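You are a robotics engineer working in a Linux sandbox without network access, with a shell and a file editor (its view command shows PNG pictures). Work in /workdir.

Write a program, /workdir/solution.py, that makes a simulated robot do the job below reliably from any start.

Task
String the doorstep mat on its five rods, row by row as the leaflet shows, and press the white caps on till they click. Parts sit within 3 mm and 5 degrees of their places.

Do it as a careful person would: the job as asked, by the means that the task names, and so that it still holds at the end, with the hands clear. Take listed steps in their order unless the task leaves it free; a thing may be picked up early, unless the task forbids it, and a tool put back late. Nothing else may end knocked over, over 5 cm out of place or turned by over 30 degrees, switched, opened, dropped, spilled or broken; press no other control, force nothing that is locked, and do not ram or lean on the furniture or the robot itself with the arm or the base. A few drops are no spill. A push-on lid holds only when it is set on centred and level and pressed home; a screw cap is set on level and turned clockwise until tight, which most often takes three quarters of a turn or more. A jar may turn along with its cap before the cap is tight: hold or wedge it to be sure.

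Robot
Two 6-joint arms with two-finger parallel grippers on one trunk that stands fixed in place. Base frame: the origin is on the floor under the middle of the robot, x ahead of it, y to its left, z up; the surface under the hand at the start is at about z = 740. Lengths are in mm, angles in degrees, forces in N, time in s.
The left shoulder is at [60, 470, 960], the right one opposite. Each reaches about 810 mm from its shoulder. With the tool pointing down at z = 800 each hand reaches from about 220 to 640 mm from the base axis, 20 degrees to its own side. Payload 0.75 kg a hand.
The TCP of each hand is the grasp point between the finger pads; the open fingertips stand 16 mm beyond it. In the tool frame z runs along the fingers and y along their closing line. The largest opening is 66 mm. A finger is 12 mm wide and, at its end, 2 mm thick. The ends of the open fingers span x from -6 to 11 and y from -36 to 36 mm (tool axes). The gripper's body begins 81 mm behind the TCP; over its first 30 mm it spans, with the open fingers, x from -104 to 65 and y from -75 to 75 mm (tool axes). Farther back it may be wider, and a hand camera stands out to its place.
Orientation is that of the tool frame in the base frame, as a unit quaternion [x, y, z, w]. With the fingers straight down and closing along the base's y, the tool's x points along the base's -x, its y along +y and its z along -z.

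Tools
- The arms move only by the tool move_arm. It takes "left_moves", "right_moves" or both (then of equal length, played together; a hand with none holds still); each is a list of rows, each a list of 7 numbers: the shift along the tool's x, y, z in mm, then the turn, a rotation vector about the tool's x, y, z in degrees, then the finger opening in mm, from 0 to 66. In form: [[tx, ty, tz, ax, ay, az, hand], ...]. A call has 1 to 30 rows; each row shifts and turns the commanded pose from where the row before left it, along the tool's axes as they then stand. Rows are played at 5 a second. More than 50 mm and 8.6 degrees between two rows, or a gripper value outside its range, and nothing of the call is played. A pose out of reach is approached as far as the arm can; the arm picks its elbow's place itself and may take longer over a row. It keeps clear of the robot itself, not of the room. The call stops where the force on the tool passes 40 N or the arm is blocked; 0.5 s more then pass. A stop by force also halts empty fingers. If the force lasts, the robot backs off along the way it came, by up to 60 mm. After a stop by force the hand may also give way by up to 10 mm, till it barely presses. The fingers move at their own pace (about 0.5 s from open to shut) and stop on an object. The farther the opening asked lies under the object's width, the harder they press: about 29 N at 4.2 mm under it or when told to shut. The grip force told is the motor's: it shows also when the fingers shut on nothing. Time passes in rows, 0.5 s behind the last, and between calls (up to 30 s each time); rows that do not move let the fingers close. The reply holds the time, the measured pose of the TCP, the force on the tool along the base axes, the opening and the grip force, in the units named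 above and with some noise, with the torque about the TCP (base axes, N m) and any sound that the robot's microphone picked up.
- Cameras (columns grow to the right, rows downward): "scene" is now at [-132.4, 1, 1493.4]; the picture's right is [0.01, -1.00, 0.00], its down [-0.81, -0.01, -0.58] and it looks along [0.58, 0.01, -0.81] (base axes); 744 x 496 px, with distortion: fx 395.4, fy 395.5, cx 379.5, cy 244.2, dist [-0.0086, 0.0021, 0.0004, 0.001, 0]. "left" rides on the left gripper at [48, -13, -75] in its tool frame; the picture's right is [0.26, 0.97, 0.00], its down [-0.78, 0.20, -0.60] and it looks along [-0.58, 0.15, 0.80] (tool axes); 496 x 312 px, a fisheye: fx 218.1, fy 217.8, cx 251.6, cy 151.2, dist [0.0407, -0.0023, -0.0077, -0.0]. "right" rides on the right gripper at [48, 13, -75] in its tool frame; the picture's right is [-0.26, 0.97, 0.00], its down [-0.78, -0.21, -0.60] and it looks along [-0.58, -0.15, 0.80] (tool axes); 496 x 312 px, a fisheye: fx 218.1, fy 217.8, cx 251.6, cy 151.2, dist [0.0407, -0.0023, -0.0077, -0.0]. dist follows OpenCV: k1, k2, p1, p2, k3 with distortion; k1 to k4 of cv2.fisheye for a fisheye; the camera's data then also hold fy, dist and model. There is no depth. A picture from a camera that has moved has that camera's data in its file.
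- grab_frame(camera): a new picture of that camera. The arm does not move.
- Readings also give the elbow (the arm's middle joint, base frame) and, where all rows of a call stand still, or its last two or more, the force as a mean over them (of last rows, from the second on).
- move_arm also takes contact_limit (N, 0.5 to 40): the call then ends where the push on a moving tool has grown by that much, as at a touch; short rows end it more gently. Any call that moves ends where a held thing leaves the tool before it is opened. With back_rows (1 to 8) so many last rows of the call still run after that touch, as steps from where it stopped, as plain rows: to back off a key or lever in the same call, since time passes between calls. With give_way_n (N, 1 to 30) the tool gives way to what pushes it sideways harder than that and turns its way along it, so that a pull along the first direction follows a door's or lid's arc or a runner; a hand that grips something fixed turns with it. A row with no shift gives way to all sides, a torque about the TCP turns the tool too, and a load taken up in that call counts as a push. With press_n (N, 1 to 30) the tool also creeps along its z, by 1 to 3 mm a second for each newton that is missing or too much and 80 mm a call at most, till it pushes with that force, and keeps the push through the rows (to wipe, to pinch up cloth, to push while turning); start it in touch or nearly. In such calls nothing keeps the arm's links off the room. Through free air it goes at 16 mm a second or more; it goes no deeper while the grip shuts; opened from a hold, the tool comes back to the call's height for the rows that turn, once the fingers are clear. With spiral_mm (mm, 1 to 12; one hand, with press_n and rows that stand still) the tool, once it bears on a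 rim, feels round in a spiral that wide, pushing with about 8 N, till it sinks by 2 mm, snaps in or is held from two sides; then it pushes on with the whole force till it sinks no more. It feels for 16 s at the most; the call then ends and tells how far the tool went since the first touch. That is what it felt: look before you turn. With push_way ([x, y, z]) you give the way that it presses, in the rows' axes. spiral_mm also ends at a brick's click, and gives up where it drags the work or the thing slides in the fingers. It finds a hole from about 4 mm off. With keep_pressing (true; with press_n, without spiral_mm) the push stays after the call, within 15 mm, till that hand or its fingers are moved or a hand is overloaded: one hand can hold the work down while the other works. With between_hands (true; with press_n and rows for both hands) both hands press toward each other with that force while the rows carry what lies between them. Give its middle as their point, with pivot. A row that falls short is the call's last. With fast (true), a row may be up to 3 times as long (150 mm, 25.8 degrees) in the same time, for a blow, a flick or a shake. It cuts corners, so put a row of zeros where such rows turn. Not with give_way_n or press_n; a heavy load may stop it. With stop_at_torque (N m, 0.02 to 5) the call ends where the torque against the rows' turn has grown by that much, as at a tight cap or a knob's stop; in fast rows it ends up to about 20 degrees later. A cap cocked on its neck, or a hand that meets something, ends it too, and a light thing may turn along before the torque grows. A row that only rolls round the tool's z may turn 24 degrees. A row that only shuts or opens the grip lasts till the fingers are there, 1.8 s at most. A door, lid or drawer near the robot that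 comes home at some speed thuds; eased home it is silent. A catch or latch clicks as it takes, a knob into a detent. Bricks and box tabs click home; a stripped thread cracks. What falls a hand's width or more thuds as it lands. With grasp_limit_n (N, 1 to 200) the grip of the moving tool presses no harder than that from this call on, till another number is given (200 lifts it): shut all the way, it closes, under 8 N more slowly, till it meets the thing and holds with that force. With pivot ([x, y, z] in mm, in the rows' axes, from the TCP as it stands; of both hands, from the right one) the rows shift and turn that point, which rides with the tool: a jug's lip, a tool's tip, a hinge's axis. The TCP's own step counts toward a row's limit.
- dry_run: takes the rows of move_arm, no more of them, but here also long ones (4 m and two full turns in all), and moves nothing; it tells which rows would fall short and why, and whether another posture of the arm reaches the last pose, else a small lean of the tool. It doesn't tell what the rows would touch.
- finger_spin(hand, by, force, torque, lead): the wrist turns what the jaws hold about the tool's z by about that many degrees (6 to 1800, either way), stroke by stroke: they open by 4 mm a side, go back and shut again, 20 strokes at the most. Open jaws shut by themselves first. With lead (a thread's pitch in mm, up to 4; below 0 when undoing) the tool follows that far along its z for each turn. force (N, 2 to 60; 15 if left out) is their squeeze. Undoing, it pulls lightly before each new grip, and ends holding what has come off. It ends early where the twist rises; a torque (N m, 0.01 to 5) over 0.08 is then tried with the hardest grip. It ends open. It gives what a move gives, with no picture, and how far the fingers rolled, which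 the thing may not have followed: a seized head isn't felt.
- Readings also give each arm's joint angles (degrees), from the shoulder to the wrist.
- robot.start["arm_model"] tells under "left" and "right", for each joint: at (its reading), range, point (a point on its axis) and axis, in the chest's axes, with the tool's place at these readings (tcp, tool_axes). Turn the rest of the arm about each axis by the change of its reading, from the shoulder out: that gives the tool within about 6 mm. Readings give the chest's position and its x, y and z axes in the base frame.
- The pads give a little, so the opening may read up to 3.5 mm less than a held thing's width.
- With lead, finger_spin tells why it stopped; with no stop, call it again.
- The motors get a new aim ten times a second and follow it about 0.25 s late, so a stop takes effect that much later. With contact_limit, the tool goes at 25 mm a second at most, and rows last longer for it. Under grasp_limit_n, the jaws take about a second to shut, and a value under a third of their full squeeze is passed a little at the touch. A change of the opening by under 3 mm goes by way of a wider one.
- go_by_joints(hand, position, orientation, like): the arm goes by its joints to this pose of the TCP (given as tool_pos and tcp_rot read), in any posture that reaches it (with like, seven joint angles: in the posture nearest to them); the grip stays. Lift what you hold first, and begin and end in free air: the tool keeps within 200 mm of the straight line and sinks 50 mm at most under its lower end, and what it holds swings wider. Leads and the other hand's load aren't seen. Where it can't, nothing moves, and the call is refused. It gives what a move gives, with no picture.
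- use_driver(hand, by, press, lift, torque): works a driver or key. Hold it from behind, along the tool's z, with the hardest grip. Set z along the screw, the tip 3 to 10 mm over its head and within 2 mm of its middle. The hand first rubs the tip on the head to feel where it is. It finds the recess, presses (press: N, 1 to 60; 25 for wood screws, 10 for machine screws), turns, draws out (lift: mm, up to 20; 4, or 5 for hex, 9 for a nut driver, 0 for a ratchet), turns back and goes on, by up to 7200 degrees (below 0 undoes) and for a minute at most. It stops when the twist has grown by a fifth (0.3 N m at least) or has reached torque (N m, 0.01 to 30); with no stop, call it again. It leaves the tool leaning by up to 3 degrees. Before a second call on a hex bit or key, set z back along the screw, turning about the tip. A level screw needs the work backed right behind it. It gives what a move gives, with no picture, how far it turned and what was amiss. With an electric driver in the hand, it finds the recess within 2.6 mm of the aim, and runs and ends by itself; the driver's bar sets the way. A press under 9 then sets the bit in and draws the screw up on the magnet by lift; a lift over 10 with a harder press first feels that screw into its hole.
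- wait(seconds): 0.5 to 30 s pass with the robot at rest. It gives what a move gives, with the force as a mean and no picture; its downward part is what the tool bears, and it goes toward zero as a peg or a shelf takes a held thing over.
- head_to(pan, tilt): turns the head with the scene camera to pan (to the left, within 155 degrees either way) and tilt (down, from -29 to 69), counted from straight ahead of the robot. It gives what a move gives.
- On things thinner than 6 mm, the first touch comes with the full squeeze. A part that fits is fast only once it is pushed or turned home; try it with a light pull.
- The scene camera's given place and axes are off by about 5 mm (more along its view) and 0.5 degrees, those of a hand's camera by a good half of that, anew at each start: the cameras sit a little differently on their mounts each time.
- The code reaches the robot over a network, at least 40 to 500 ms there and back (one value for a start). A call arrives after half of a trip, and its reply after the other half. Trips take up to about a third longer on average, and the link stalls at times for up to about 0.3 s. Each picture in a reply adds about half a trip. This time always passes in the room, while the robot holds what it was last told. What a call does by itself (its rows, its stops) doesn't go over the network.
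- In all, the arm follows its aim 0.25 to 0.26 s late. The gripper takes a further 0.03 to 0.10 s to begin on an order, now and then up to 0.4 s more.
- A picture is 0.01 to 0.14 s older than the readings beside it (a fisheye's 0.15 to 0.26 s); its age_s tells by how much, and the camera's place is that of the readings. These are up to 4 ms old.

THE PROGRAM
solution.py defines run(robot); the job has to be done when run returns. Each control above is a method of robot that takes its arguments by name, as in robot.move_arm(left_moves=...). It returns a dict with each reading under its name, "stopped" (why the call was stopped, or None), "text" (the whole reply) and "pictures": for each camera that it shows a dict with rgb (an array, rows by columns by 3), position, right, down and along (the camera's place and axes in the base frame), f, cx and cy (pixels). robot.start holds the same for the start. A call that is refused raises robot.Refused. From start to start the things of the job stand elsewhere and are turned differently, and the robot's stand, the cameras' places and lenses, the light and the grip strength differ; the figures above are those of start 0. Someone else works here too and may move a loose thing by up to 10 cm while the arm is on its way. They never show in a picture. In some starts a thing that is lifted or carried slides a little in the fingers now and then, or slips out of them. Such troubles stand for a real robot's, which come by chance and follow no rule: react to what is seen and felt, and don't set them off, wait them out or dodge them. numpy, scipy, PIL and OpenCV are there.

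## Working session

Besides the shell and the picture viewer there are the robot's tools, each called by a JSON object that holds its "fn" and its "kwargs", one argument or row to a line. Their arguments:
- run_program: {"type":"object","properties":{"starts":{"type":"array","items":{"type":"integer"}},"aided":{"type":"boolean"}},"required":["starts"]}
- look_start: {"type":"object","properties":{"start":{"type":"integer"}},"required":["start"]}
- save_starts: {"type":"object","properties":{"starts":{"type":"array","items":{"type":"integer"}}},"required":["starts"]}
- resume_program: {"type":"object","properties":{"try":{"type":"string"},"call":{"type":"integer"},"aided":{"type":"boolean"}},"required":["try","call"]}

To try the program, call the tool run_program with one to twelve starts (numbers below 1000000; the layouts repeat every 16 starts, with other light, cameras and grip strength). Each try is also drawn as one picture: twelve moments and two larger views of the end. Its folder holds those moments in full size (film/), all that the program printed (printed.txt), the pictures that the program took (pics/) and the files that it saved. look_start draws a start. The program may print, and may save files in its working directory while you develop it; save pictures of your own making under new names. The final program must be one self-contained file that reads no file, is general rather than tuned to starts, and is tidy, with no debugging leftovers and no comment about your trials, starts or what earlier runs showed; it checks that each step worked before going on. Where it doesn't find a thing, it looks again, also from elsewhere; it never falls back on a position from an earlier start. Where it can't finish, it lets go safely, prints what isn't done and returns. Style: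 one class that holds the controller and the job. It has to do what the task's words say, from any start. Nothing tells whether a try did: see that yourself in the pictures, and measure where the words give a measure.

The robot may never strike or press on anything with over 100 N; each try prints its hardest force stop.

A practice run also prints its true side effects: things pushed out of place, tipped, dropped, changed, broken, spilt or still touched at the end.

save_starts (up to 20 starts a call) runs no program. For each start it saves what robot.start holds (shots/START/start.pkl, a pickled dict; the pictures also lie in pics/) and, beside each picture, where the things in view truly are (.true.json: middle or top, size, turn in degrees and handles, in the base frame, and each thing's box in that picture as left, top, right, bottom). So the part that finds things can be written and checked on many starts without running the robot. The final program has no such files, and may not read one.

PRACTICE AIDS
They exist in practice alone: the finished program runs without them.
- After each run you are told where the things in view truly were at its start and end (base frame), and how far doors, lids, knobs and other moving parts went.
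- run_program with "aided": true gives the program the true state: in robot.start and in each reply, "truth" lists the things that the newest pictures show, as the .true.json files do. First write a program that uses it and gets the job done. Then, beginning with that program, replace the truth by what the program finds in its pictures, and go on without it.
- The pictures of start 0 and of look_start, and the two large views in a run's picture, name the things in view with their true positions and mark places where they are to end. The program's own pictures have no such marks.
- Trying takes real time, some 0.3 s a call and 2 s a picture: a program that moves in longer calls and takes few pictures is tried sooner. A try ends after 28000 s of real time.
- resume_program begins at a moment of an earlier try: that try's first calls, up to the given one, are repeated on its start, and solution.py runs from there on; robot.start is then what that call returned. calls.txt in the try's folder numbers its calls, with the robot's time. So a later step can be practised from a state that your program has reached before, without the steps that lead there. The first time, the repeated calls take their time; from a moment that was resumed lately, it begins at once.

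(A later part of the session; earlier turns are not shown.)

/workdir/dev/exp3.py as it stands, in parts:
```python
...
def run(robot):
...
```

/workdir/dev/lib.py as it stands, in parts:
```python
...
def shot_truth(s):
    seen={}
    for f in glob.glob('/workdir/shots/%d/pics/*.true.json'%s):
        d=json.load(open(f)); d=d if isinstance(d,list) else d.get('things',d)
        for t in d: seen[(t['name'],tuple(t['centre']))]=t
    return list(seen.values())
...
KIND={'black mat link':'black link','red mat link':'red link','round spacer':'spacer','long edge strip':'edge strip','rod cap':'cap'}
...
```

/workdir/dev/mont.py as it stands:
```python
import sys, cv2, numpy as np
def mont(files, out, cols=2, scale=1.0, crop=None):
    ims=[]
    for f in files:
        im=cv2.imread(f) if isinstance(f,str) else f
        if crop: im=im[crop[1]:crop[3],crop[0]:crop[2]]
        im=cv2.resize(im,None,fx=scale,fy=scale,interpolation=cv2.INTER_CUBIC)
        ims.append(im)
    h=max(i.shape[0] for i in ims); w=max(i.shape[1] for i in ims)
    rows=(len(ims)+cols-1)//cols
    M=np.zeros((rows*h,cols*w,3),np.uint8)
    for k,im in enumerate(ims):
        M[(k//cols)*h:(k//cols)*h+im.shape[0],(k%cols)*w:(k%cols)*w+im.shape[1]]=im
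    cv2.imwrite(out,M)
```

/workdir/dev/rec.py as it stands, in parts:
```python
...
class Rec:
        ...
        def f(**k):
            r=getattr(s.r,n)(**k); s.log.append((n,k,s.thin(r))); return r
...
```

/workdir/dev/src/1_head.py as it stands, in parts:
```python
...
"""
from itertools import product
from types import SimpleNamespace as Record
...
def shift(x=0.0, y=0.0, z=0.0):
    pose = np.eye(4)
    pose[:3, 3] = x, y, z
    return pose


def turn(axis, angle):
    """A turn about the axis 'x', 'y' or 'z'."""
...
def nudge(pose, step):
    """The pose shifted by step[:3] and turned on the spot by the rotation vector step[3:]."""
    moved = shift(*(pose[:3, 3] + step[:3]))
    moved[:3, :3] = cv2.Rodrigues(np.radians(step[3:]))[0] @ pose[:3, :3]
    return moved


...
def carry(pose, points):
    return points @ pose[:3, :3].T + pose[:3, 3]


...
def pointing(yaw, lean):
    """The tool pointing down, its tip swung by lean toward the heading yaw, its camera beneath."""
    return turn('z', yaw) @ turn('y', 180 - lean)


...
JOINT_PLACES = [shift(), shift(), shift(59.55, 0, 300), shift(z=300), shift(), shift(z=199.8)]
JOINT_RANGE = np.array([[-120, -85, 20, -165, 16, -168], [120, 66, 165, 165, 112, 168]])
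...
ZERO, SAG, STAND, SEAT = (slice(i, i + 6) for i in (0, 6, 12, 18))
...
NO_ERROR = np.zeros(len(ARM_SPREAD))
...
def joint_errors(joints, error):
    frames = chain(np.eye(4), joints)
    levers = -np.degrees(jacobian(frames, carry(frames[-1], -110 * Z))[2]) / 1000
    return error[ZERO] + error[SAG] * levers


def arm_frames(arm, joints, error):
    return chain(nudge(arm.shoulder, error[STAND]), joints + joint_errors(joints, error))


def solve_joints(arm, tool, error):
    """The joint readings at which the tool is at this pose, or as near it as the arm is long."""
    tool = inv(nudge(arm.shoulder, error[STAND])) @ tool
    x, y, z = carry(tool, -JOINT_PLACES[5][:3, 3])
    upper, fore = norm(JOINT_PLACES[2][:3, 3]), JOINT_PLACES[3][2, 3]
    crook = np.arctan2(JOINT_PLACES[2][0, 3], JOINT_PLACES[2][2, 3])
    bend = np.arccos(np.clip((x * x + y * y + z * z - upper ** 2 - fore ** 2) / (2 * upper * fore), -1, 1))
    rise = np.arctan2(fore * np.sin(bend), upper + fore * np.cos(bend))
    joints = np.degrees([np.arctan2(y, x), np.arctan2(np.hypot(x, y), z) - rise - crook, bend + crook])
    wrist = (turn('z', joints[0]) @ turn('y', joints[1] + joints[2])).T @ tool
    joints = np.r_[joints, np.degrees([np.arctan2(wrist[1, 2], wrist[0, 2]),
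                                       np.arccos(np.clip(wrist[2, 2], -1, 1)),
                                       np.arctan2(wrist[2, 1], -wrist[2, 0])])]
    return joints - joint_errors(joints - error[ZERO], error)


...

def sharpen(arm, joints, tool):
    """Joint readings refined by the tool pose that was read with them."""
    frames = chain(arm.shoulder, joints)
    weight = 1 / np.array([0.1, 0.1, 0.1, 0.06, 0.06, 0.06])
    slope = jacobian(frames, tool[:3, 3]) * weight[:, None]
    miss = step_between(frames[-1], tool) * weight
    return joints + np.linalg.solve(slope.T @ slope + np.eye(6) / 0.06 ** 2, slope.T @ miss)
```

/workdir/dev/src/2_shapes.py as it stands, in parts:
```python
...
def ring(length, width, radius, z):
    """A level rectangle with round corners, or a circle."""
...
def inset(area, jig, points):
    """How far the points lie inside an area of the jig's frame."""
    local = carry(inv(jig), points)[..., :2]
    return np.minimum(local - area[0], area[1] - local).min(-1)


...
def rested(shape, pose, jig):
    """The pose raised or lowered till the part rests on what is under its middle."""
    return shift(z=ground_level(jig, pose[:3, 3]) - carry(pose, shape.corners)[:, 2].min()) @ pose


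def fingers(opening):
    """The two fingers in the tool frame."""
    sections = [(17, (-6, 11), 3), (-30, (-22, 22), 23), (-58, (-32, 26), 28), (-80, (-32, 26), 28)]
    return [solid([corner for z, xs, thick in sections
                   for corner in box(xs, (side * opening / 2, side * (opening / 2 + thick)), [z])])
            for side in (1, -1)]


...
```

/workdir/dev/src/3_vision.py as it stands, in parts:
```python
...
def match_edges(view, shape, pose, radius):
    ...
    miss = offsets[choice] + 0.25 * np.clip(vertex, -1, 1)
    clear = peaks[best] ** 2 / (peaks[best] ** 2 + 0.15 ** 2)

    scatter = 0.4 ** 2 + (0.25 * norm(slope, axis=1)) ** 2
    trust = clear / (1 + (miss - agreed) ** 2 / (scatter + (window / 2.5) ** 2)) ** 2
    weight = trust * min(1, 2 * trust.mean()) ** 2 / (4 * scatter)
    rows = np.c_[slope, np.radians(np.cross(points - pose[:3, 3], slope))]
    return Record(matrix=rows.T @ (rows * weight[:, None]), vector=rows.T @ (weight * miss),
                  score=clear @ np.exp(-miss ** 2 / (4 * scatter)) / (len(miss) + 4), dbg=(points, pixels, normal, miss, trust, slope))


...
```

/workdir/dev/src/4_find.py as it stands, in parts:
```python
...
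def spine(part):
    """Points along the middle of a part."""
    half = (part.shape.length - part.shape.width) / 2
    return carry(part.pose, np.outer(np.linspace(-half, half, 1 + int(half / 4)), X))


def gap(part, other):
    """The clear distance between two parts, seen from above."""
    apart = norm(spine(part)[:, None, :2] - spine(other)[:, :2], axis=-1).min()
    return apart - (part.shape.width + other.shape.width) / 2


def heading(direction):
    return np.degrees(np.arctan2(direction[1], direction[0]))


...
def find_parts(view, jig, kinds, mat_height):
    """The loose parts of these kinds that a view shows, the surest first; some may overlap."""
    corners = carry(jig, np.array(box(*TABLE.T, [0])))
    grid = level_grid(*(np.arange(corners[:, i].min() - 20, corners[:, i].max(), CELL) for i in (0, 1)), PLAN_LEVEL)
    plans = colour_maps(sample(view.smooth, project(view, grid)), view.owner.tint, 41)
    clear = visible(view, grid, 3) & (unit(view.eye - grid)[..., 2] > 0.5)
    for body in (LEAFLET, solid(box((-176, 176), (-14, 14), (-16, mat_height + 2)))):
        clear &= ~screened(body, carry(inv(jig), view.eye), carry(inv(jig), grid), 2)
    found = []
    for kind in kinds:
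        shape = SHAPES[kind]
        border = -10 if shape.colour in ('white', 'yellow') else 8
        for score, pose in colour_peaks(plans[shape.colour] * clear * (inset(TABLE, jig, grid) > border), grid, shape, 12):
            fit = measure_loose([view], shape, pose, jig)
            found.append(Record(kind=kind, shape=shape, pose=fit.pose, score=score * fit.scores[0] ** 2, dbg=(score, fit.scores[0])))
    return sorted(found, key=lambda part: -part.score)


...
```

View /workdir/view/m0.png

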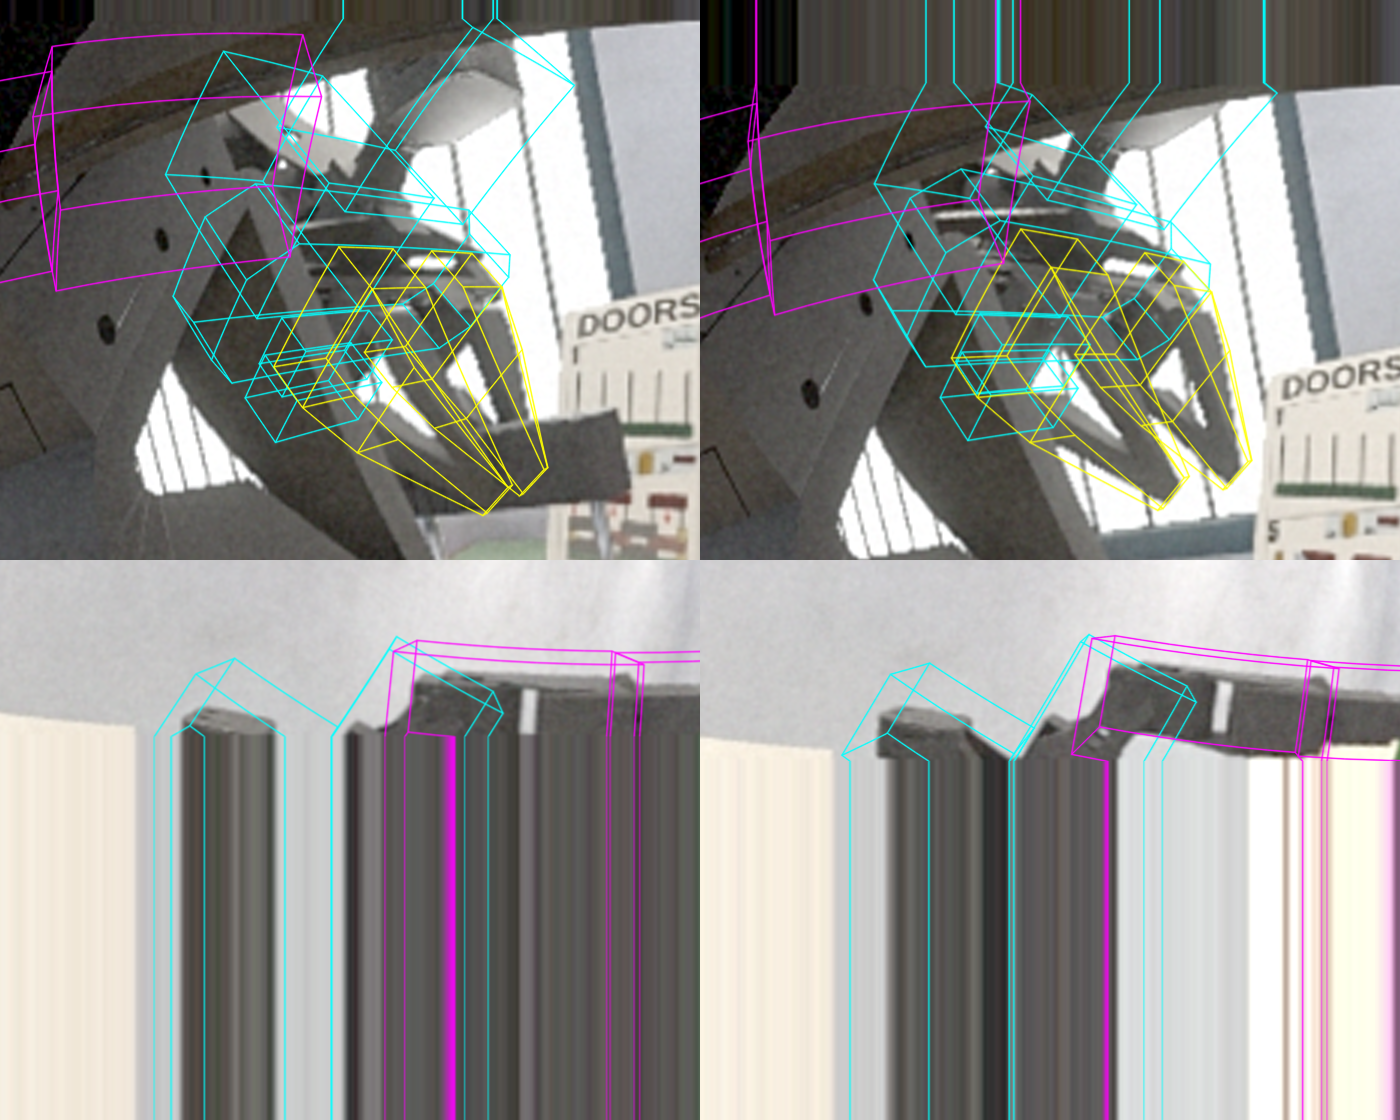

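```bash
cd /workdir/dev; python - <<'E'
import re
s=open('src/1_head.py').read()
a=s.index('def solve_joints'); b=s.index('def sharpen')
s=s[:a]+'''def true_joints(arm, tools, error):
    """The true joint angles for one or many tool poses, or as near them as the arm is long."""
    tools = inv(nudge(arm.shoulder, error[STAND])) @ tools
    x, y, z = np.moveaxis(tools[..., :3, 3] - JOINT_PLACES[5][2, 3] * tools[..., :3, 2], -1, 0)
    upper, fore = norm(JOINT_PLACES[2][:3, 3]), JOINT_PLACES[3][2, 3]
    crook = np.arctan2(JOINT_PLACES[2][0, 3], JOINT_PLACES[2][2, 3])
    bend = np.arccos(np.clip((x * x + y * y + z * z - upper ** 2 - fore ** 2) / (2 * upper * fore), -1, 1))
    waist = np.arctan2(y, x)
    dip = np.arctan2(np.hypot(x, y), z) - np.arctan2(fore * np.sin(bend), upper + fore * np.cos(bend)) + bend
    side = np.stack([-np.sin(waist), np.cos(waist), 0 * waist], -1)
    along = np.stack([np.cos(waist) * np.sin(dip), np.sin(waist) * np.sin(dip), np.cos(dip)], -1)
    wrist = np.stack([np.cross(side, along), side, along], -2) @ tools[..., :3, :3]
    return np.degrees(np.stack([waist, dip - bend - crook, bend + crook,
                                np.arctan2(wrist[..., 1, 2], wrist[..., 0, 2]),
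                                np.arccos(np.clip(wrist[..., 2, 2], -1, 1)),
                                np.arctan2(wrist[..., 2, 1], -wrist[..., 2, 0])], -1))


def solve_joints(arm, tool):
    """The joint readings at which the tool truly is at this pose."""
    joints = true_joints(arm, tool, arm.error)
    return joints - joint_errors(joints - arm.error[ZERO], arm.error)


def strain(arm, tools):
    """How near to its limits the arm comes at one or many tool poses; infinite beyond them."""
    joints = true_joints(arm, tools, arm.error) - arm.error[ZERO]
    spare = np.minimum(joints - JOINT_RANGE[0], JOINT_RANGE[1] - joints)
    squeeze = np.maximum(1 - spare / [10, 10, 25, 10, 12, 10], 0)
    return np.where(spare.min(-1) > 0, 6 * (squeeze ** 2).sum(-1), np.inf)


'''+s[b:]
s=s.replace('true_joints(arm, tools, error)','true_joints(arm, tools)').replace('tools = inv(nudge(arm.shoulder, error[STAND]))','tools = inv(nudge(arm.shoulder, arm.error[STAND]))').replace('true_joints(arm, tool, arm.error)','true_joints(arm, tool)').replace('true_joints(arm, tools, arm.error)','true_joints(arm, tools)')
s=s.replace('from itertools import product','from functools import lru_cache\nfrom itertools import product')
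open('src/1_head.py','w').write(s)
s=open('src/3_vision.py').read(); s=s.replace(", dbg=(points, pixels, normal, miss, trust, slope))",")"); open('src/3_vision.py','w').write(s)
s=open('src/4_find.py').read(); s=s.replace(", dbg=(score, fit.scores[0]))",")"); open('src/4_find.py','w').write(s)
E
cat > src/5_space.py <<'E'
# ---------------------------------------------------------------- room to move

def skin(corners, spacing=7):
    """Points all over the surface of a convex body."""
    corners = np.array(corners, float)
    blends = np.array([(a, b, 60 - a - b) for a in range(61) for b in range(61 - a)]) / 60
    blends = blends[np.argsort(blends.min(1), kind='stable')]
    points = np.vstack([corners, *np.tensordot(blends, corners[ConvexHull(corners).simplices.T], 1)])
    return points[np.unique(np.rint(points / spacing), axis=0, return_index=True)[1]]


# The left hand behind its fingers: slide, wrist, top block, camera stalk and camera.
HAND_BODIES = [box((-36, 26), (-62, 62), (-109, -76)) + box((-22, 12), (-76, 76), (-109, -76)),
               box((-40, 27), (-31, 31), (-215, -108)),
               box((-116, -40), (-35, 35), (-146, -90)),
               box((20, 46), (-22, 0), (-100, -80)),
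               box((40, 66), (-26, 0), (-99, -72))]
FOREARM_BODIES = [box((-26, 26), (-48, 48), (-100, 20)), box((-24, 24), (-35, 35), (-300, -100))]
HAND, FOREARM = (np.vstack([skin(body) for body in bodies]) for bodies in (HAND_BODIES, FOREARM_BODIES))
FINGER = skin(fingers(0)[0].corners, 5)

# Grades of room: how far the hand stays beside and above everything else.
MARGINS = [(2, 2), (4, 3), (6, 4), (10, 5), (18, 22)]
SNUG, FREE = 2, len(MARGINS)
MAP_CORNER, MAP_CELL, MAP_SIZE = np.array([-200, -1000]), 2, np.array([650, 1000])


def height_maps(jig, parts):
    """The heights of all that is on and around the table, grown by each of the margins."""
    fixtures = [box(*BOARD.T, [BOARD_TOP - JIG_TOP]), RAILS.corners, JIG.rim]
    fixtures += [ring(5, 5, 2.5, ROD_LENGTH) + place * X for place in ROD_PLACES]
    fixtures += [box((-212, 212), (-101 - 133 * up, 133 * up - 367), [271 * up - 22]) for up in np.linspace(0, 1, 35)]
    blocks = [carry(jig, np.array(fixture)) for fixture in fixtures]
    blocks += [carry(part.pose, part.shape.corners) for part in parts]
    blocks += [np.array(box((-200, 182), (-650, 650), [840]))]
    blocks += [ring(170, 170, 85, 1000) + [60, 470 * side, 0] for side in (1, -1)]
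    heights = np.full(MAP_SIZE[::-1], TABLE_TOP, np.float32)
    for block in sorted(blocks, key=lambda block: block[:, 2].max()):
        outline = cv2.convexHull(np.rint((block[:, :2] - MAP_CORNER) * 16 / MAP_CELL).astype(np.int32))
        cv2.fillConvexPoly(heights, outline, float(block[:, 2].max()), shift=4)
    discs = [cv2.getStructuringElement(cv2.MORPH_ELLIPSE, (2 * beside // MAP_CELL + 1,) * 2) for beside, _ in MARGINS]
    return np.stack([cv2.dilate(heights, disc) + above for disc, (_, above) in zip(discs, MARGINS)], -1)


@lru_cache(maxsize=None)
def hand_points(side, opening):
    finger = FINGER + opening / 2 * Y
    return np.vstack([HAND * [1, side, 1], finger, finger * [1, -1, 1]])


def headroom(maps, arm, joints, opening, load=np.zeros((0, 3))):
    """How far the arm and its load could sink from here without losing each grade of room."""
    frames = arm_frames(arm, joints, arm.error)
    points = np.vstack([carry(frames[3], FOREARM), carry(frames[5], hand_points(arm.side, round(opening))),
                        carry(frames[5], load)])
    columns, rows = np.clip(np.rint((points[:, :2] - MAP_CORNER) / MAP_CELL).astype(int), 0, MAP_SIZE - 1).T
    return (points[:, 2] - maps[rows, columns].T).min(1)


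def find_path(maps, arm, end):
    """Joint readings that lead the arm and its load to the end through free air, or None."""
    def free(start, stop):
        count = 2 + int(abs(stop - start) @ [0.6, 0.6, 0.45, 0.2, 0.2, 0.15])
        return all(headroom(maps, arm, start + (stop - start) * (i * 0.618 % 1), arm.opening, arm.load)[-1] > -3
                   for i in range(1, 2 * count))

    lifts = [np.array([0, -back, fold, 0, 0, 0]) for back, fold in
             [(0, 0), (5, 0), (10, 3), (16, 5), (23, 8), (20, 20), (32, 12), (36, 28), (46, 20)]]
    ups = [lift for lift in lifts if free(arm.joints, arm.joints + lift)]
    downs = [lift for lift in lifts if free(end + lift, end)]
    for up, down in sorted(product(ups, downs), key=lambda pair: abs(pair[0]).sum() + abs(pair[1]).sum()):
        path = np.clip([arm.joints + up, end + down, end], *JOINT_RANGE)
        if free(*path[:2]):
            return path
    return None


E
cat > src/6_plan.py <<'E'
# ---------------------------------------------------------------- choosing grasps

ROOM_COST = [np.inf, 9, 3.5, 1, 0, 0]
HOVER = 26
RELEASE = 12


def twins(shape):
    """The turns that leave a part as it was."""
    flips = [0] if shape.colour == 'white' else [0, 180]
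    return [turn('x', flip) @ turn('z', spin) for flip in flips for spin in range(0, 360, 15 if shape.round else 180)]


@lru_cache(maxsize=None)
def grasps(kind):
    """The ways to hold a part: the tool's pose in its frame, the width gripped and the risk."""
    shape, ways = SHAPES[kind], []
    if shape.round:
        leans = range(-180, 180, 10) if shape.colour == 'white' else range(-90, 90, 10)
        for lean, across, (depth, risk) in product(leans, (-3, 0, 3), [(5, 0), (9, 0.3), (12, 0.8), (15, 2)]):
            ways.append(Record(tool=pointing(0, lean) @ shift(-2.5 - across, 0, -depth), width=shape.width,
                               cost=risk + abs(across) / 8))
    else:
        offsets = range(0, 121, 20) if shape.length > 200 else (-20, 0, 20, 40)
        for (roll, width, height), lean, offset, (depth, risk) in product(
                [(0, shape.width, shape.height), (90, shape.height, shape.width)],
                (-20, 0, 15, 25, 35, 40, 45), offsets, [(23, 0), (17, 0.5), (12, 2.5), (8, 6)]):
            tip = carry(pointing(0, lean), FINGER)[:, 2].min()
            ways.append(Record(tool=turn('x', roll) @ shift(-offset, 0, height / 2 - depth - tip) @ pointing(0, lean),
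                               width=width, cost=risk + (offset / 25) ** 2))
    return ways


def site(purpose, options):
    """Where a hand meets a part. Each option is the part's pose, a turn of the tool on the spot and a risk."""
    poses, spins, costs = (np.array(column) for column in zip(*options))
    return Record(purpose=purpose, poses=poses, spins=Rotation.from_rotvec(spins, degrees=True).as_matrix(), costs=costs)


def pick_site(part):
    """A bar may also be taken askew or aslant, for the closing fingers turn it their way."""
    pose, spins = part.pose, [np.zeros(3)]
    if part.shape.round:
        pose = pose @ turn('z', heading(pose[2, :2]))
    else:
        spins += [axis * angle for axis in (pose[:3, 0], Z) for angle in (-24, -12, 12, 24)]
    return site('pick', [(pose @ twin, spin, norm(spin) / 5) for twin in twins(part.shape) for spin in spins])


def rest_site(shape, pose, jig):
    """A link may also be let go tilted, to fall on its side."""
    tilts = [0, -40, 40] if not shape.round and abs(pose[2, 2]) < 0.5 else [0]
    poses = [rested(shape, pose @ turn('x', tilt), jig) for tilt in tilts]
    return site('rest', [(tilted @ twin, np.zeros(3), abs(tilt) / 8)
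                         for tilt, tilted in zip(tilts, poses) for twin in twins(shape)])


def rod_site(slot):
    place = site('rods', [(shift(z=slot.depth) @ slot.pose @ twin, np.zeros(3), 0) for twin in twins(slot.shape)])
    place.depth = slot.depth
    return place


def appraise(arm, ways, place):
    """The tool's poses for all grasps and options, and their costs as far as the arm alone decides them."""
    tools = place.poses @ np.array([way.tool for way in ways])[:, None]
    tools[..., :3, :3] = place.spins @ tools[..., :3, :3]
    lean = np.degrees(np.arccos(np.clip(-tools[..., 2, 2], -1, 1)))
    upright = lean < (95 if place.purpose == 'rods' else 58)
    costs = np.full(lean.shape, np.inf)
    costs[upright] = (strain(arm, tools[upright]) + strain(arm, shift(z=HOVER) @ tools[upright])) / 2
    return tools, costs + place.costs + (lean / 45) ** 2


def best_stance(maps, arm, way, place, tools, costs):
    """The best of a site's options for one grasp, now also judged by the room it leaves."""
    best = Record(cost=np.inf)
    for option in np.argsort(costs)[:10]:
        if costs[option] >= best.cost:
            break
        joints = solve_joints(arm, tools[option])
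        for spare in (24, 12, 36) if place.purpose == 'pick' else (RELEASE,):
            sink = headroom(maps, arm, joints, way.width + spare)
            cost, depth = costs[option] + ROOM_COST[(sink > 0).sum()] + abs(spare - 24) / 50, 0
            if place.purpose == 'rods':
                depths = np.linspace(0, min(sink[SNUG] - 3, place.depth), 9)
                within = np.isfinite(strain(arm, np.array([shift(z=-down) @ tools[option] for down in depths])))
                depth = depths[within.cumprod().sum() - 1]
                cost += (place.depth - depth) / 15 if depth >= min(25, place.depth) else np.inf
            if cost < best.cost:
                best = Record(cost=cost, tool=tools[option], pose=place.poses[option], opening=way.width + spare, depth=depth)
    return best


def best_move(arms, kind, source, target, maps_before, maps_after):
    """The best arm and grasp for taking a part from one site to another, or None."""
    ways, choices, best = grasps(kind), [], Record(cost=np.inf)
    for arm in arms:
        for way, *ends in zip(ways, *appraise(arm, ways, source), *appraise(arm, ways, target)):
            choices.append((way.cost + ends[1].min() + ends[3].min(), arm, way, ends))
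    for bound, arm, way, ends in sorted(choices, key=lambda choice: choice[0])[:120]:
        if bound >= best.cost:
            break
        take = best_stance(maps_before, arm, way, source, *ends[:2])
        if way.cost + take.cost < best.cost:
            give = best_stance(maps_after, arm, way, target, *ends[2:])
            if way.cost + take.cost + give.cost < best.cost:
                best = Record(cost=way.cost + take.cost + give.cost, arm=arm, way=way, take=take, give=give, target=target)
    return best


def free_poses(shape, jig, others, rolls):
    """Poses on the board before the jig in which a part would have room, each with its risk."""
    poses = []
    for roll in rolls:
        yaws = range(0, 180, 30) if not shape.round else range(0, 360, 45) if roll else [0]
        for x, y, yaw in product(range(-360, 361, 40), range(110, 231, 30), yaws):
            part = Record(shape=shape, pose=jig @ shift(x, y) @ turn('z', yaw) @ turn('x', roll))
            line = carry(inv(jig), spine(part))
            room = min([gap(part, other) for other in others] + [inset(BOARD, jig, spine(part)).min(), line[:, 1].min() - 60])
            if room > 18:
                poses.append((rested(shape, part.pose, jig), 40 / room))
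    return poses


def plan_move(arms, jig, part, slot, others):
    """The next move of a part toward its slot: straight there, or to a spot where it can be gripped anew."""
    before, after = height_maps(jig, others + [part]), height_maps(jig, others)
    source, goal, ways = pick_site(part), rod_site(slot), grasps(part.kind)
    best = best_move(arms, part.kind, source, goal, before, after)
    if best.cost < 14:
        return best

    def bounds(place):
        return np.array([appraise(arm, ways, place)[1].min(1) for arm in arms]) + [way.cost / 2 for way in ways]

    first, last, stops = bounds(source), bounds(goal), []
    rolls = [0] if part.kind == 'edge strip' or (part.shape.round and part.pose[2, 2] > 0.5) else [0, 90]
    for pose, risk in free_poses(part.shape, jig, others, rolls):
        place = rest_site(part.shape, pose, jig)
        flat = site('rest', [(pose @ twin, np.zeros(3), 0) for twin in twins(part.shape)])
        stops.append((risk + (first + bounds(place)).min() + (bounds(flat) + last).min(), risk, pose, place))
    found = 0
    for bound, risk, pose, place in sorted(stops, key=lambda stop: stop[0])[:40]:
        if bound + 3 >= best.cost or found >= 4:
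            break
        there = best_move(arms, part.kind, source, place, before, after)
        if there.cost < best.cost:
            moved = Record(shape=part.shape, pose=pose)
            there.cost += 3 + risk + best_move(arms, part.kind, pick_site(moved), goal, height_maps(jig, others + [moved]), after).cost
            found += there.cost < np.inf
            best = min(best, there, key=lambda move: move.cost)
    return best


def mat_slots(jig):
    """Where the parts belong, in the leaflet's order; depth is how far down the rods each one goes."""
    odd = [('black link', 120), ('black link', -40), ('spacer', -160)]
    even = [('spacer', 160), ('red link', 40), ('red link', -120)]
    rows = [odd, even, odd, even, [('edge strip', 0)], [('cap', place) for place in ROD_PLACES]]
    slots = []
    for number, (row, bottom) in enumerate(zip(rows, (0, 30, 60, 90, 120, 143)), 1):
        for kind, place in row:
            slots.append(Record(kind=kind, shape=SHAPES[kind], row=number, depth=ROD_LENGTH - bottom,
                                pose=jig @ shift(place, 0, bottom + SHAPES[kind].height / 2)))
    return slots


E
cat > tplan.py <<'E'
from lib import *
import time
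from multiprocessing import Pool
JIGS={4:(606,33),6:(556,183),7:(556,83),9:(556,33),14:(506,-17)}
def layout(s):
    jig=shift(*JIGS.get(s,(556,-17)),779)@turn('z',90); P=[]
    for t in shot_truth(s):
        if t['name'] in KIND:
            k=KIND[t['name']]; P.append(Record(kind=k,shape=SHAPES[k],pose=shift(*t['centre'])@turn('z',t['yaw'])@turn('x',t['tilt']*(t['tilt']>25))))
    return jig,P
def desc(m):
    lean=lambda T:np.degrees(np.arccos(-T[2,2]))
    return '%s%.0f(l%.0f/%.0f s%.0f q%.0f%s)'%(m.arm.name[0].upper(),m.cost,lean(m.take.tool),lean(m.give.tool),-m.way.tool[0,3],solve_joints(m.arm,m.give.tool)[2],' f%.0f'%(m.target.depth-m.give.depth) if m.target.purpose=='rods' else ' @%d,%d'%tuple(m.give.pose[:2,3]))
def one(s):
    arms=[Record(name=n,side=g,shoulder=shift(60,470*g,960),error=NO_ERROR) for n,g in (('left',1),('right',-1))]
    jig,P=layout(s); done=[]; o='%d: '%s; t=time.time()
    for slot in mat_slots(jig):
        C=sorted([p for p in P if p.kind==slot.kind],key=lambda p:gap(p,Record(shape=SHAPES['edge strip'],pose=jig@shift(y=-30))))
        if not C: break
        p=C[0]; o+=' '+slot.kind[0]+':'
        for i in range(3):
            m=plan_move(arms,jig,p,slot,[u for u in P if u is not p]+done)
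            if m.cost==np.inf: o+='FAIL%s'%p.pose[:2,3]; break
            o+=desc(m)
            if m.target.purpose=='rods': break
            p.pose=m.target.poses[0]
        P=[u for u in P if u is not p]; done.append(slot)
    return o+' t%.0f'%(time.time()-t)
if __name__=='__main__':
    for o in Pool(2).imap(one,map(int,sys.argv[1:])): print(o,flush=True)
E
export OMP_NUM_THREADS=1; time python tplan.py 0 4
```

```text
0:  b:L6(l35/35 s40 q53 f18) b:L14(l0/0 s-0 q83 @386,103)R10(l45/45 s-0 q43 f115) s:L8(l10/10 s-4 q83 @386,63)R3(l50/50 s3 q82 f1) s:L2(l30/30 s4 q50 f1) r:R20(l19/15 s-0 q52 @416,23)L11(l45/45 s40 q45 f91) r:R4(l25/25 s20 q48 f35) b:L2(l35/35 s20 q50 f2) b:L10(l0/0 s-0 q83 @386,103)R6(l45/45 s-0 q43 f55) s:L6(l10/10 s2 q53 @416,-16)R1(l10/10 s-1 q47 f2) s:L1(l20/20 s-3 q52 f1) r:R11(l0/0 s-0 q57 @386,-16)L7(l45/45 s40 q45 f31) r:R2(l20/20 s-20 q42 f0) e:R18(l19/15 s20 q89 @386,-56)R5(l45/45 s20 q36 f0) c:R11(l0/0 s-2 q56 @386,-16)L5(l10/10 s-2 q36 f0) c:FAIL[ 443. -508.] c:FAIL[ 336. -469.] t260
4:  b:L9(l45/45 s40 q44 f10) b:L31(l34/54 s20 q73 @466,393)L9(l20/90 s-0 q67 f55) s:L8(l10/10 s-1 q55 @466,33)R4(l50/50 s3 q75 f1) s:L2(l30/30 s4 q64 f4) r:R23(l0/50 s20 q78 @466,-6)L6(l25/90 s-0 q90 f8) r:R20(l25/54 s-0 q110 @466,-86)R6(l0/90 s-0 q77 f8) b:L4(l45/45 s20 q40 f0) b:L19(l0/50 s-0 q71 @436,353)L5(l20/90 s-0 q67 f0) s:L6(l10/10 s-1 q55 @466,33)R2(l30/30 s-0 q50 f2) s:L1(l20/20 s2 q48 f0) r:R20(l0/50 s-0 q111 @466,-167)R7(l35/90 s-0 q54 f9) r:R18(l0/50 s-0 q130 @436,-247)R5(l0/90 s-0 q77 f0) e:L23(l45/45 s100 q31 f0) c:FAIL[ 548. -344.] c:FAIL[ 507. -384.] c:FAIL[ 512. -512.] t279
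real	4m39.639s
user	8m56.420s
sys	0m0.244s
```

```bash
cd /workdir/dev; python - <<'E'
s=open('src/6_plan.py').read()
a=s.index('def site('); b=s.index('def mat_slots')
s=s[:a]+'''def site(purpose, shape, options):
    """Where a hand meets a part. Each option is the part's pose, a turn of the tool on the spot and a risk."""
    poses, spins, costs = (np.array(column) for column in zip(*options))
    alike = np.array(twins(shape))
    return Record(purpose=purpose, poses=(poses[:, None] @ alike).reshape(-1, 4, 4), costs=costs.repeat(len(alike)),
                  spins=Rotation.from_rotvec(spins, degrees=True).as_matrix().repeat(len(alike), axis=0),
                  ground=min(carry(poses[0], shape.corners)[:, 2].min(), JIG_TOP))


def pick_site(part):
    """A bar may also be taken askew or aslant, for the closing fingers turn it their way."""
    pose, spins = part.pose, [np.zeros(3)]
    if part.shape.round:
        pose = pose @ turn('z', heading(pose[2, :2]))
    else:
        spins += [axis * angle for axis in (pose[:3, 0], Z) for angle in (-24, -12, 12, 24)]
    return site('pick', part.shape, [(pose, spin, norm(spin) / 5) for spin in spins])


def rest_site(shape, pose, jig):
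    """A link may also be let go tilted, to fall on its side."""
    tilts = [0, -40, 40] if not shape.round and abs(pose[2, 2]) < 0.5 else [0]
    return site('rest', shape, [(rested(shape, pose @ turn('x', tilt), jig), np.zeros(3), abs(tilt) / 5) for tilt in tilts])


def rod_site(slot):
    return Record(depth=slot.depth, **vars(site('rods', slot.shape, [(shift(z=slot.depth) @ slot.pose, np.zeros(3), 0)])))


def appraise(arm, ways, place):
    """For all grasps and options: the tool's pose, the cost to the arm, and a lower bound of the whole cost."""
    held = np.array([way.tool for way in ways])
    lean = np.degrees(np.arccos(np.clip(-held[:, :3, 2] @ (place.spins @ place.poses[:, :3, :3])[:, 2].T, -1, 1)))
    way, option = fit = np.nonzero(lean < (95 if place.purpose == 'rods' else 58))
    tools, costs = np.zeros((*lean.shape, 4, 4)), np.full((2, *lean.shape), np.inf)
    poses = place.poses[option] @ held[way]
    poses[:, :3, :3] = place.spins[option] @ poses[:, :3, :3]
    lowest = (poses[:, 2, :3] @ hand_corners(arm.side).T).min(1) + poses[:, 2, 3] - place.ground
    tools[fit] = poses
    costs[0][fit] = place.costs[option] + (lean[fit] / 45) ** 2 + (strain(arm, poses) + strain(arm, shift(z=HOVER) @ poses)) / 2
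    costs[1][fit] = costs[0][fit] + ROOM_COST[np.searchsorted(MARGINS[:, 1], lowest)]
    return tools, *costs


def best_stance(maps, arm, way, place, tools, costs, bounds):
    """The best of a site's options for one grasp, now also judged by the room it leaves."""
    best = Record(cost=np.inf)
    for option in np.argsort(bounds)[:8]:
        for spare in (24, 12, 36) if place.purpose == 'pick' else (RELEASE,):
            if bounds[option] + 0.3 >= best.cost:
                return best
            sink = headroom(maps, arm, solve_joints(arm, tools[option]), way.width + spare)
            cost, depth = costs[option] + ROOM_COST[(sink > 0).sum()], 0
            if place.purpose == 'rods':
                depths = np.linspace(0, min(sink[SNUG] - 3, place.depth), 9)
                within = np.isfinite(strain(arm, np.array([shift(z=-down) @ tools[option] for down in depths])))
                depth = depths[within.cumprod().sum() - 1]
                cost += (place.depth - depth) / 12 if depth >= min(25, place.depth) else np.inf
            if cost < best.cost:
                best = Record(cost=cost, tool=tools[option], pose=place.poses[option], opening=way.width + spare, depth=depth)
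    return best


def best_move(arms, ways, source, target, maps_before, maps_after, effort):
    """The best arm and grasp for taking a part from one site to another; its cost is infinite if there is none."""
    choices, best = [], Record(cost=np.inf)
    for arm in arms:
        for way, *ends in zip(ways, *appraise(arm, ways, source), *appraise(arm, ways, target)):
            choices.append((way.cost + ends[2].min() + ends[5].min(), arm, way, ends))
    for rank, (bound, arm, way, ends) in enumerate(sorted(choices, key=lambda choice: choice[0])):
        if bound + 0.5 >= best.cost or rank > (effort if best.cost < 20 else 4 * effort):
            break
        give = best_stance(maps_after, arm, way, target, *ends[3:])
        if way.cost + ends[2].min() + give.cost < best.cost:
            take = best_stance(maps_before, arm, way, source, *ends[:3])
            if way.cost + take.cost + give.cost < best.cost:
                best = Record(cost=way.cost + take.cost + give.cost, arm=arm, way=way, take=take, give=give, target=target)
    return best


def free_spots(shape, jig, others, roll):
    """The best poses on the board before the jig for laying a part down, each with its risk."""
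    taken, spots = np.vstack([spine(other) for other in others] + [jig[:3, 3]]), []
    yaws = range(0, 180, 30) if not shape.round else range(0, 360, 45) if roll else [0]
    for x, y, yaw in product(range(-360, 361, 40), range(110, 231, 40), yaws):
        pose = jig @ shift(x, y) @ turn('z', yaw) @ turn('x', roll)
        line = spine(Record(shape=shape, pose=pose))
        room = min(norm(line[:, None, :2] - taken[:, :2], axis=-1).min() - 24, inset(BOARD, jig, line).min(),
                   carry(inv(jig), line)[:, 1].min() - 60)
        if room > 18:
            spots.append(Record(pose=rested(shape, pose, jig), risk=40 / room, aside=abs(x) / 100))
    return sorted(spots, key=lambda spot: spot.risk + spot.aside)[:12 + 8 * len(yaws)]


def plan_move(arms, jig, part, slot, others):
    """The next move of a part toward its slot: straight there, or to a spot where it can be gripped anew."""
    before, after = height_maps(jig, others + [part]), height_maps(jig, others)
    source, goal, ways = pick_site(part), rod_site(slot), grasps(part.kind)
    best = best_move(arms, ways, source, goal, before, after, 80)
    if best.cost < 16:
        return best

    def bounds(place):
        return np.array([appraise(arm, ways, place)[2] for arm in arms]) + [[way.cost / 2] for way in ways]

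    first, last = bounds(source).min(2), bounds(goal).min(2)
    rolls = [0] if part.kind == 'edge strip' or (part.shape.round and part.pose[2, 2] > 0.5) else [0, 90]
    spots = [spot for roll in rolls for spot in free_spots(part.shape, jig, others, roll)]
    for spot in spots:
        spot.shape, spot.site = part.shape, rest_site(part.shape, spot.pose, jig)
        here = bounds(spot.site)
        spot.bound = spot.risk + (first + here.min(2)).min() + (here[..., spot.site.costs == 0].min(2) + last).min()
    for rank, spot in enumerate(sorted(spots, key=lambda spot: spot.bound)):
        if spot.bound + REGRASP_COST >= best.cost or rank > (3 if best.cost < 30 else 25):
            break
        there = best_move(arms, ways, source, spot.site, before, after, 25)
        if there.cost < best.cost:
            onward = best_move(arms, ways, pick_site(spot), goal, height_maps(jig, others + [spot]), after, 25)
            there.cost += REGRASP_COST + spot.risk + onward.cost
            best = min(best, there, key=lambda move: move.cost)
    return best


'''+s[b:]
s=s.replace("ROOM_COST = [np.inf, 9, 3.5, 1, 0, 0]","ROOM_COST = np.array([np.inf, 9, 3.5, 1, 0, 0])\nREGRASP_COST = 4")
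open('src/6_plan.py','w').write(s)
s=open('src/5_space.py').read()
s=s.replace("MARGINS = [(2, 2), (4, 3), (6, 4), (10, 5), (18, 22)]","MARGINS = np.array([(2, 1.5), (4, 2), (6, 3), (10, 4), (18, 22)])")
s=s.replace("(2 * beside // MAP_CELL + 1,) * 2","(int(2 * beside / MAP_CELL) + 1,) * 2").replace("cv2.dilate(heights, disc) + above","cv2.dilate(heights, disc) + float(above)")
s=s.replace('''def headroom(''','''@lru_cache(maxsize=None)
def hand_corners(side):
    points = hand_points(side, 36)
    return points[ConvexHull(points).vertices]


def headroom(''')
s=s.replace('''    columns, rows = np.clip(np.rint((points[:, :2] - MAP_CORNER) / MAP_CELL).astype(int), 0, MAP_SIZE - 1).T
    return (points[:, 2] - maps[rows, columns].T).min(1)''','''    column, row = (np.clip((points[:, i] - MAP_CORNER[i]) / MAP_CELL + 0.5, 0, MAP_SIZE[i] - 1).astype(int) for i in (0, 1))
    return (points[:, 2] - maps.take(row * MAP_SIZE[0] + column, axis=1)).min(1)''')
s=s.replace("return np.stack([cv2.dilate(heights, disc) + float(above) for disc, (_, above) in zip(discs, MARGINS)], -1)","return np.array([cv2.dilate(heights, disc).ravel() + float(above) for disc, (_, above) in zip(discs, MARGINS)])")
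open('src/5_space.py','w').write(s)
E
cat > t.py <<'E'
from tplan import *
import cProfile,pstats
print(len(HAND),len(FOREARM),len(FINGER),len(hand_corners(1)))
cProfile.run('print(one(0))','/tmp/p'); pstats.Stats('/tmp/p').sort_stats('cumtime').print_stats(14)
E
export OMP_NUM_THREADS=1; time python t.py | cut -c1-900
```

```text
2114 2024 615 28
0:  b:L6(l35/35 s40 q53 f17) b:L17(l0/0 s-0 q87 @366,103)R12(l40/40 s-0 q36 f100) s:L9(l0/0 s-2 q68 @406,63)R3(l50/50 s3 q69 f0) s:L2(l30/30 s4 q50 f0) r:R22(l19/15 s-0 q56 @406,23)L12(l45/45 s20 q38 f100) r:R4(l25/25 s20 q48 f34) b:L2(l35/35 s-0 q45 f10) b:L12(l0/0 s-0 q87 @366,103)R7(l40/40 s-0 q36 f40) s:L6(l0/0 s1 q54 @406,23)R1(l10/10 s-4 q47 f1) s:L1(l20/20 s1 q57 f1) r:L14(l45/45 s20 q38 f40) r:R2(l20/20 s-20 q42 f0) e:R22(l41/40 s60 q42 f0) c:R9(l0/0 s-2 q65 @406,-56)L3(l20/20 s-0 q56 f0) c:FAIL[ 443. -508.] c:FAIL[ 336. -469.] t15
Wed Dec 23 12:10:27 2026    /tmp/p

         9515180 function calls (9515166 primitive calls) in 15.086 seconds

   Ordered by: cumulative time
   List reduced from 300 to 14 due to restriction <14>

   ncalls  tottime  percall  cumtime  percall filename:lineno(function)
        1    0.000    0.000   15.086   15.086 {built-in method builtins.exec}
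        1    0.000    0.000   15.086   15.086 <string>:1(<module>)
        1    0.003    0.003   15.085   15.085 /workdir/dev/tplan.py:14(one)
       22    0.058    0.003   15.070    0.685 /workdir/dev/src/6_plan.py:129(plan_move)
      156    0.183    0.001   10.484    0.067 /workdir/dev/src/6_plan.py:98(best_move)
     1956    0.203    0.000    7.714    0.004 /workdir/dev/src/6_plan.py:79(best_stance)
    18525    2.044    0.000    4.486    0.000 /workdir/dev/src/1_head.py:102(true_joints)
     9067    0.366    0.000    3.790    0.000 /workdir/dev/src/1_head.py:126(strain)
     1684    0.715    0.000    3.780    0.002 /workdir/dev/src/6_plan.py:64(appraise)
     9438    0.313    0.000    3.376    0.000 /workdir/dev/src/5_space.py:57(headroom)
     9458    0.024    0.000    2.716    0.000 /workdir/dev/src/1_head.py:120(solve_joints)
    18896    0.123    0.000    2.325    0.000 /workdir/dev/src/1_head.py:92(joint_errors)
      111    0.130    0.001    2.161    0.019 /workdir/dev/src/5_space.py:28(height_maps)
     9438    0.020    0.000    1.764    0.000 /workdir/dev/src/1_head.py:98(arm_frames)


real	0m15.657s
user	0m15.277s
sys	0m0.115s
```

```bash
cd /workdir/dev; cat > t.py <<'E'
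from tplan import *
arms=[Record(name=n,side=g,shoulder=shift(60,470*g,960),error=NO_ERROR) for n,g in (('left',1),('right',-1))]
jig,P=layout(0); S=mat_slots(jig); C=[p for p in P if p.kind=='cap']; ways=grasps('cap')
for p in C:
    src=pick_site(p); maps=height_maps(jig,C); T,c,b=appraise(arms[1],ways,src)
    print(p.pose[:3,3],src.ground,np.isfinite(b.min(1)).sum(),sum(best_stance(maps,arms[1],w,src,*e).cost<np.inf for w,*e in zip(ways,T,c,b)), sorted({round(np.degrees(np.arcsin(w.tool[0,2]))) for w,x in zip(ways,b.min(1)) if x<np.inf}))
for s in S[-5:]:
  for a in arms:
    g=rod_site(s); maps=height_maps(jig,S[:13]); T,c,b=appraise(a,ways,g)
    print(a.name,np.isfinite(b.min(1)).sum(),sorted({round(np.degrees(np.arcsin(w.tool[0,2]))) for w,*e in zip(ways,T,c,b) if best_stance(maps,a,w,g,*e).cost<np.inf}))
E
export OMP_NUM_THREADS=1; time python t.py | cut -c1-900
```

```text
[ 336. -469.  758.] 749.0 42 42 [-40, -30, -20, -10, 0, 10, 20, 30, 40, 50]
[ 441. -391.  758.] 749.0 42 42 [-40, -30, -20, -10, 0, 10, 20, 30, 40, 50]
[ 443. -508.  749.] 740.0 42 42 [-40, -30, -20, -10, 0, 10, 20, 30, 40, 50]
left 215 [-20, -10, 10, 20]
right 45 []
left 168 []
right 120 []
left 144 []
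right 167 []
left 96 []
right 192 [-20, 20]
left 0 []
right 216 [-20, -10, 10, 20]
real	0m6.065s
user	0m5.974s
sys	0m0.064s
```

```bash
cd /workdir/dev; sed -i 's/min(sink\[SNUG\] - 3, place.depth)/min(sink[SNUG], place.depth)/; s/if depth >= min(25, place.depth) else/if depth >= min(28, place.depth - 1) else/' src/6_plan.py
export OMP_NUM_THREADS=1; time python tplan.py 1 2 3 4 5 6 7 8 9 10 11 12 13 14 15 | python -c "
import sys,re
for l in sys.stdin:
    w=re.split(r' (?=[a-z]:)',l.strip())
    print(w[0],' '.join('%d%s'%(i,x) for i,x in enumerate(w[1:]) if 'FAIL' in x or x[0]=='e' or max(map(int,re.findall(r'[LR](\d+)',x)))>22),'moves',len(re.findall(r'[LR]\d+\(',l)),l.split()[-1])
"
```

```text
1:  4r:R29(l15/15 s40 q94 @366,-16)L13(l45/45 s20 q36 f91) 12e:R6(l45/45 s40 q43 f0) moves 22 t8
2:  12e:R5(l45/45 s20 q36 f0) moves 22 t5
3:  12e:R7(l45/45 s40 q43 f0) moves 22 t5
4:  1b:L34(l34/54 s20 q77 @456,-46)R8(l25/90 s-0 q74 f34) 4r:R29(l15/52 s40 q107 @456,-46)L9(l25/90 s-0 q90 f4) 7b:L23(l0/50 s-20 q62 @456,-86)R5(l15/90 s-0 q68 f0) 10r:R23(l0/50 s-0 q113 @456,-167)R6(l35/90 s-0 q54 f8) 12e:L22(l45/45 s100 q31 f0) moves 26 t7
5:  0b:FAIL[608.  82.] 1b:L29(l19/15 s40 q60 @446,-16)R14(l45/45 s-0 q41 f100) 12e:R5(l45/45 s20 q36 f0) moves 20 t13
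6:  12e:L1(l20/20 s-0 q49 f0) moves 21 t4
7:  0b:FAIL[617. 119.] 12e:L2(l40/40 s-0 q45 f0) moves 19 t13
8:  12e:R5(l45/45 s20 q36 f0) moves 21 t4
9:  12e:L4(l45/45 s20 q42 f0) moves 22 t4
10:  1b:L24(l19/15 s20 q71 @406,-16)R12(l40/40 s-0 q36 f97) 12e:R7(l45/45 s20 q36 f0) moves 21 t4
11:  12e:R5(l45/45 s20 q36 f0) moves 22 t4
12:  12e:R5(l45/45 s20 q36 f0) moves 21 t3
13:  1b:L25(l28/25 s20 q108 @366,103)R12(l40/40 s-0 q36 f97) 12e:R5(l45/45 s20 q36 f0) moves 21 t3
14:  12e:L3(l45/45 s-0 q44 f0) moves 20 t5
15:  12e:R5(l45/45 s20 q36 f0) moves 22 t6
real	0m45.782s
user	1m28.065s
sys	0m0.320s
```

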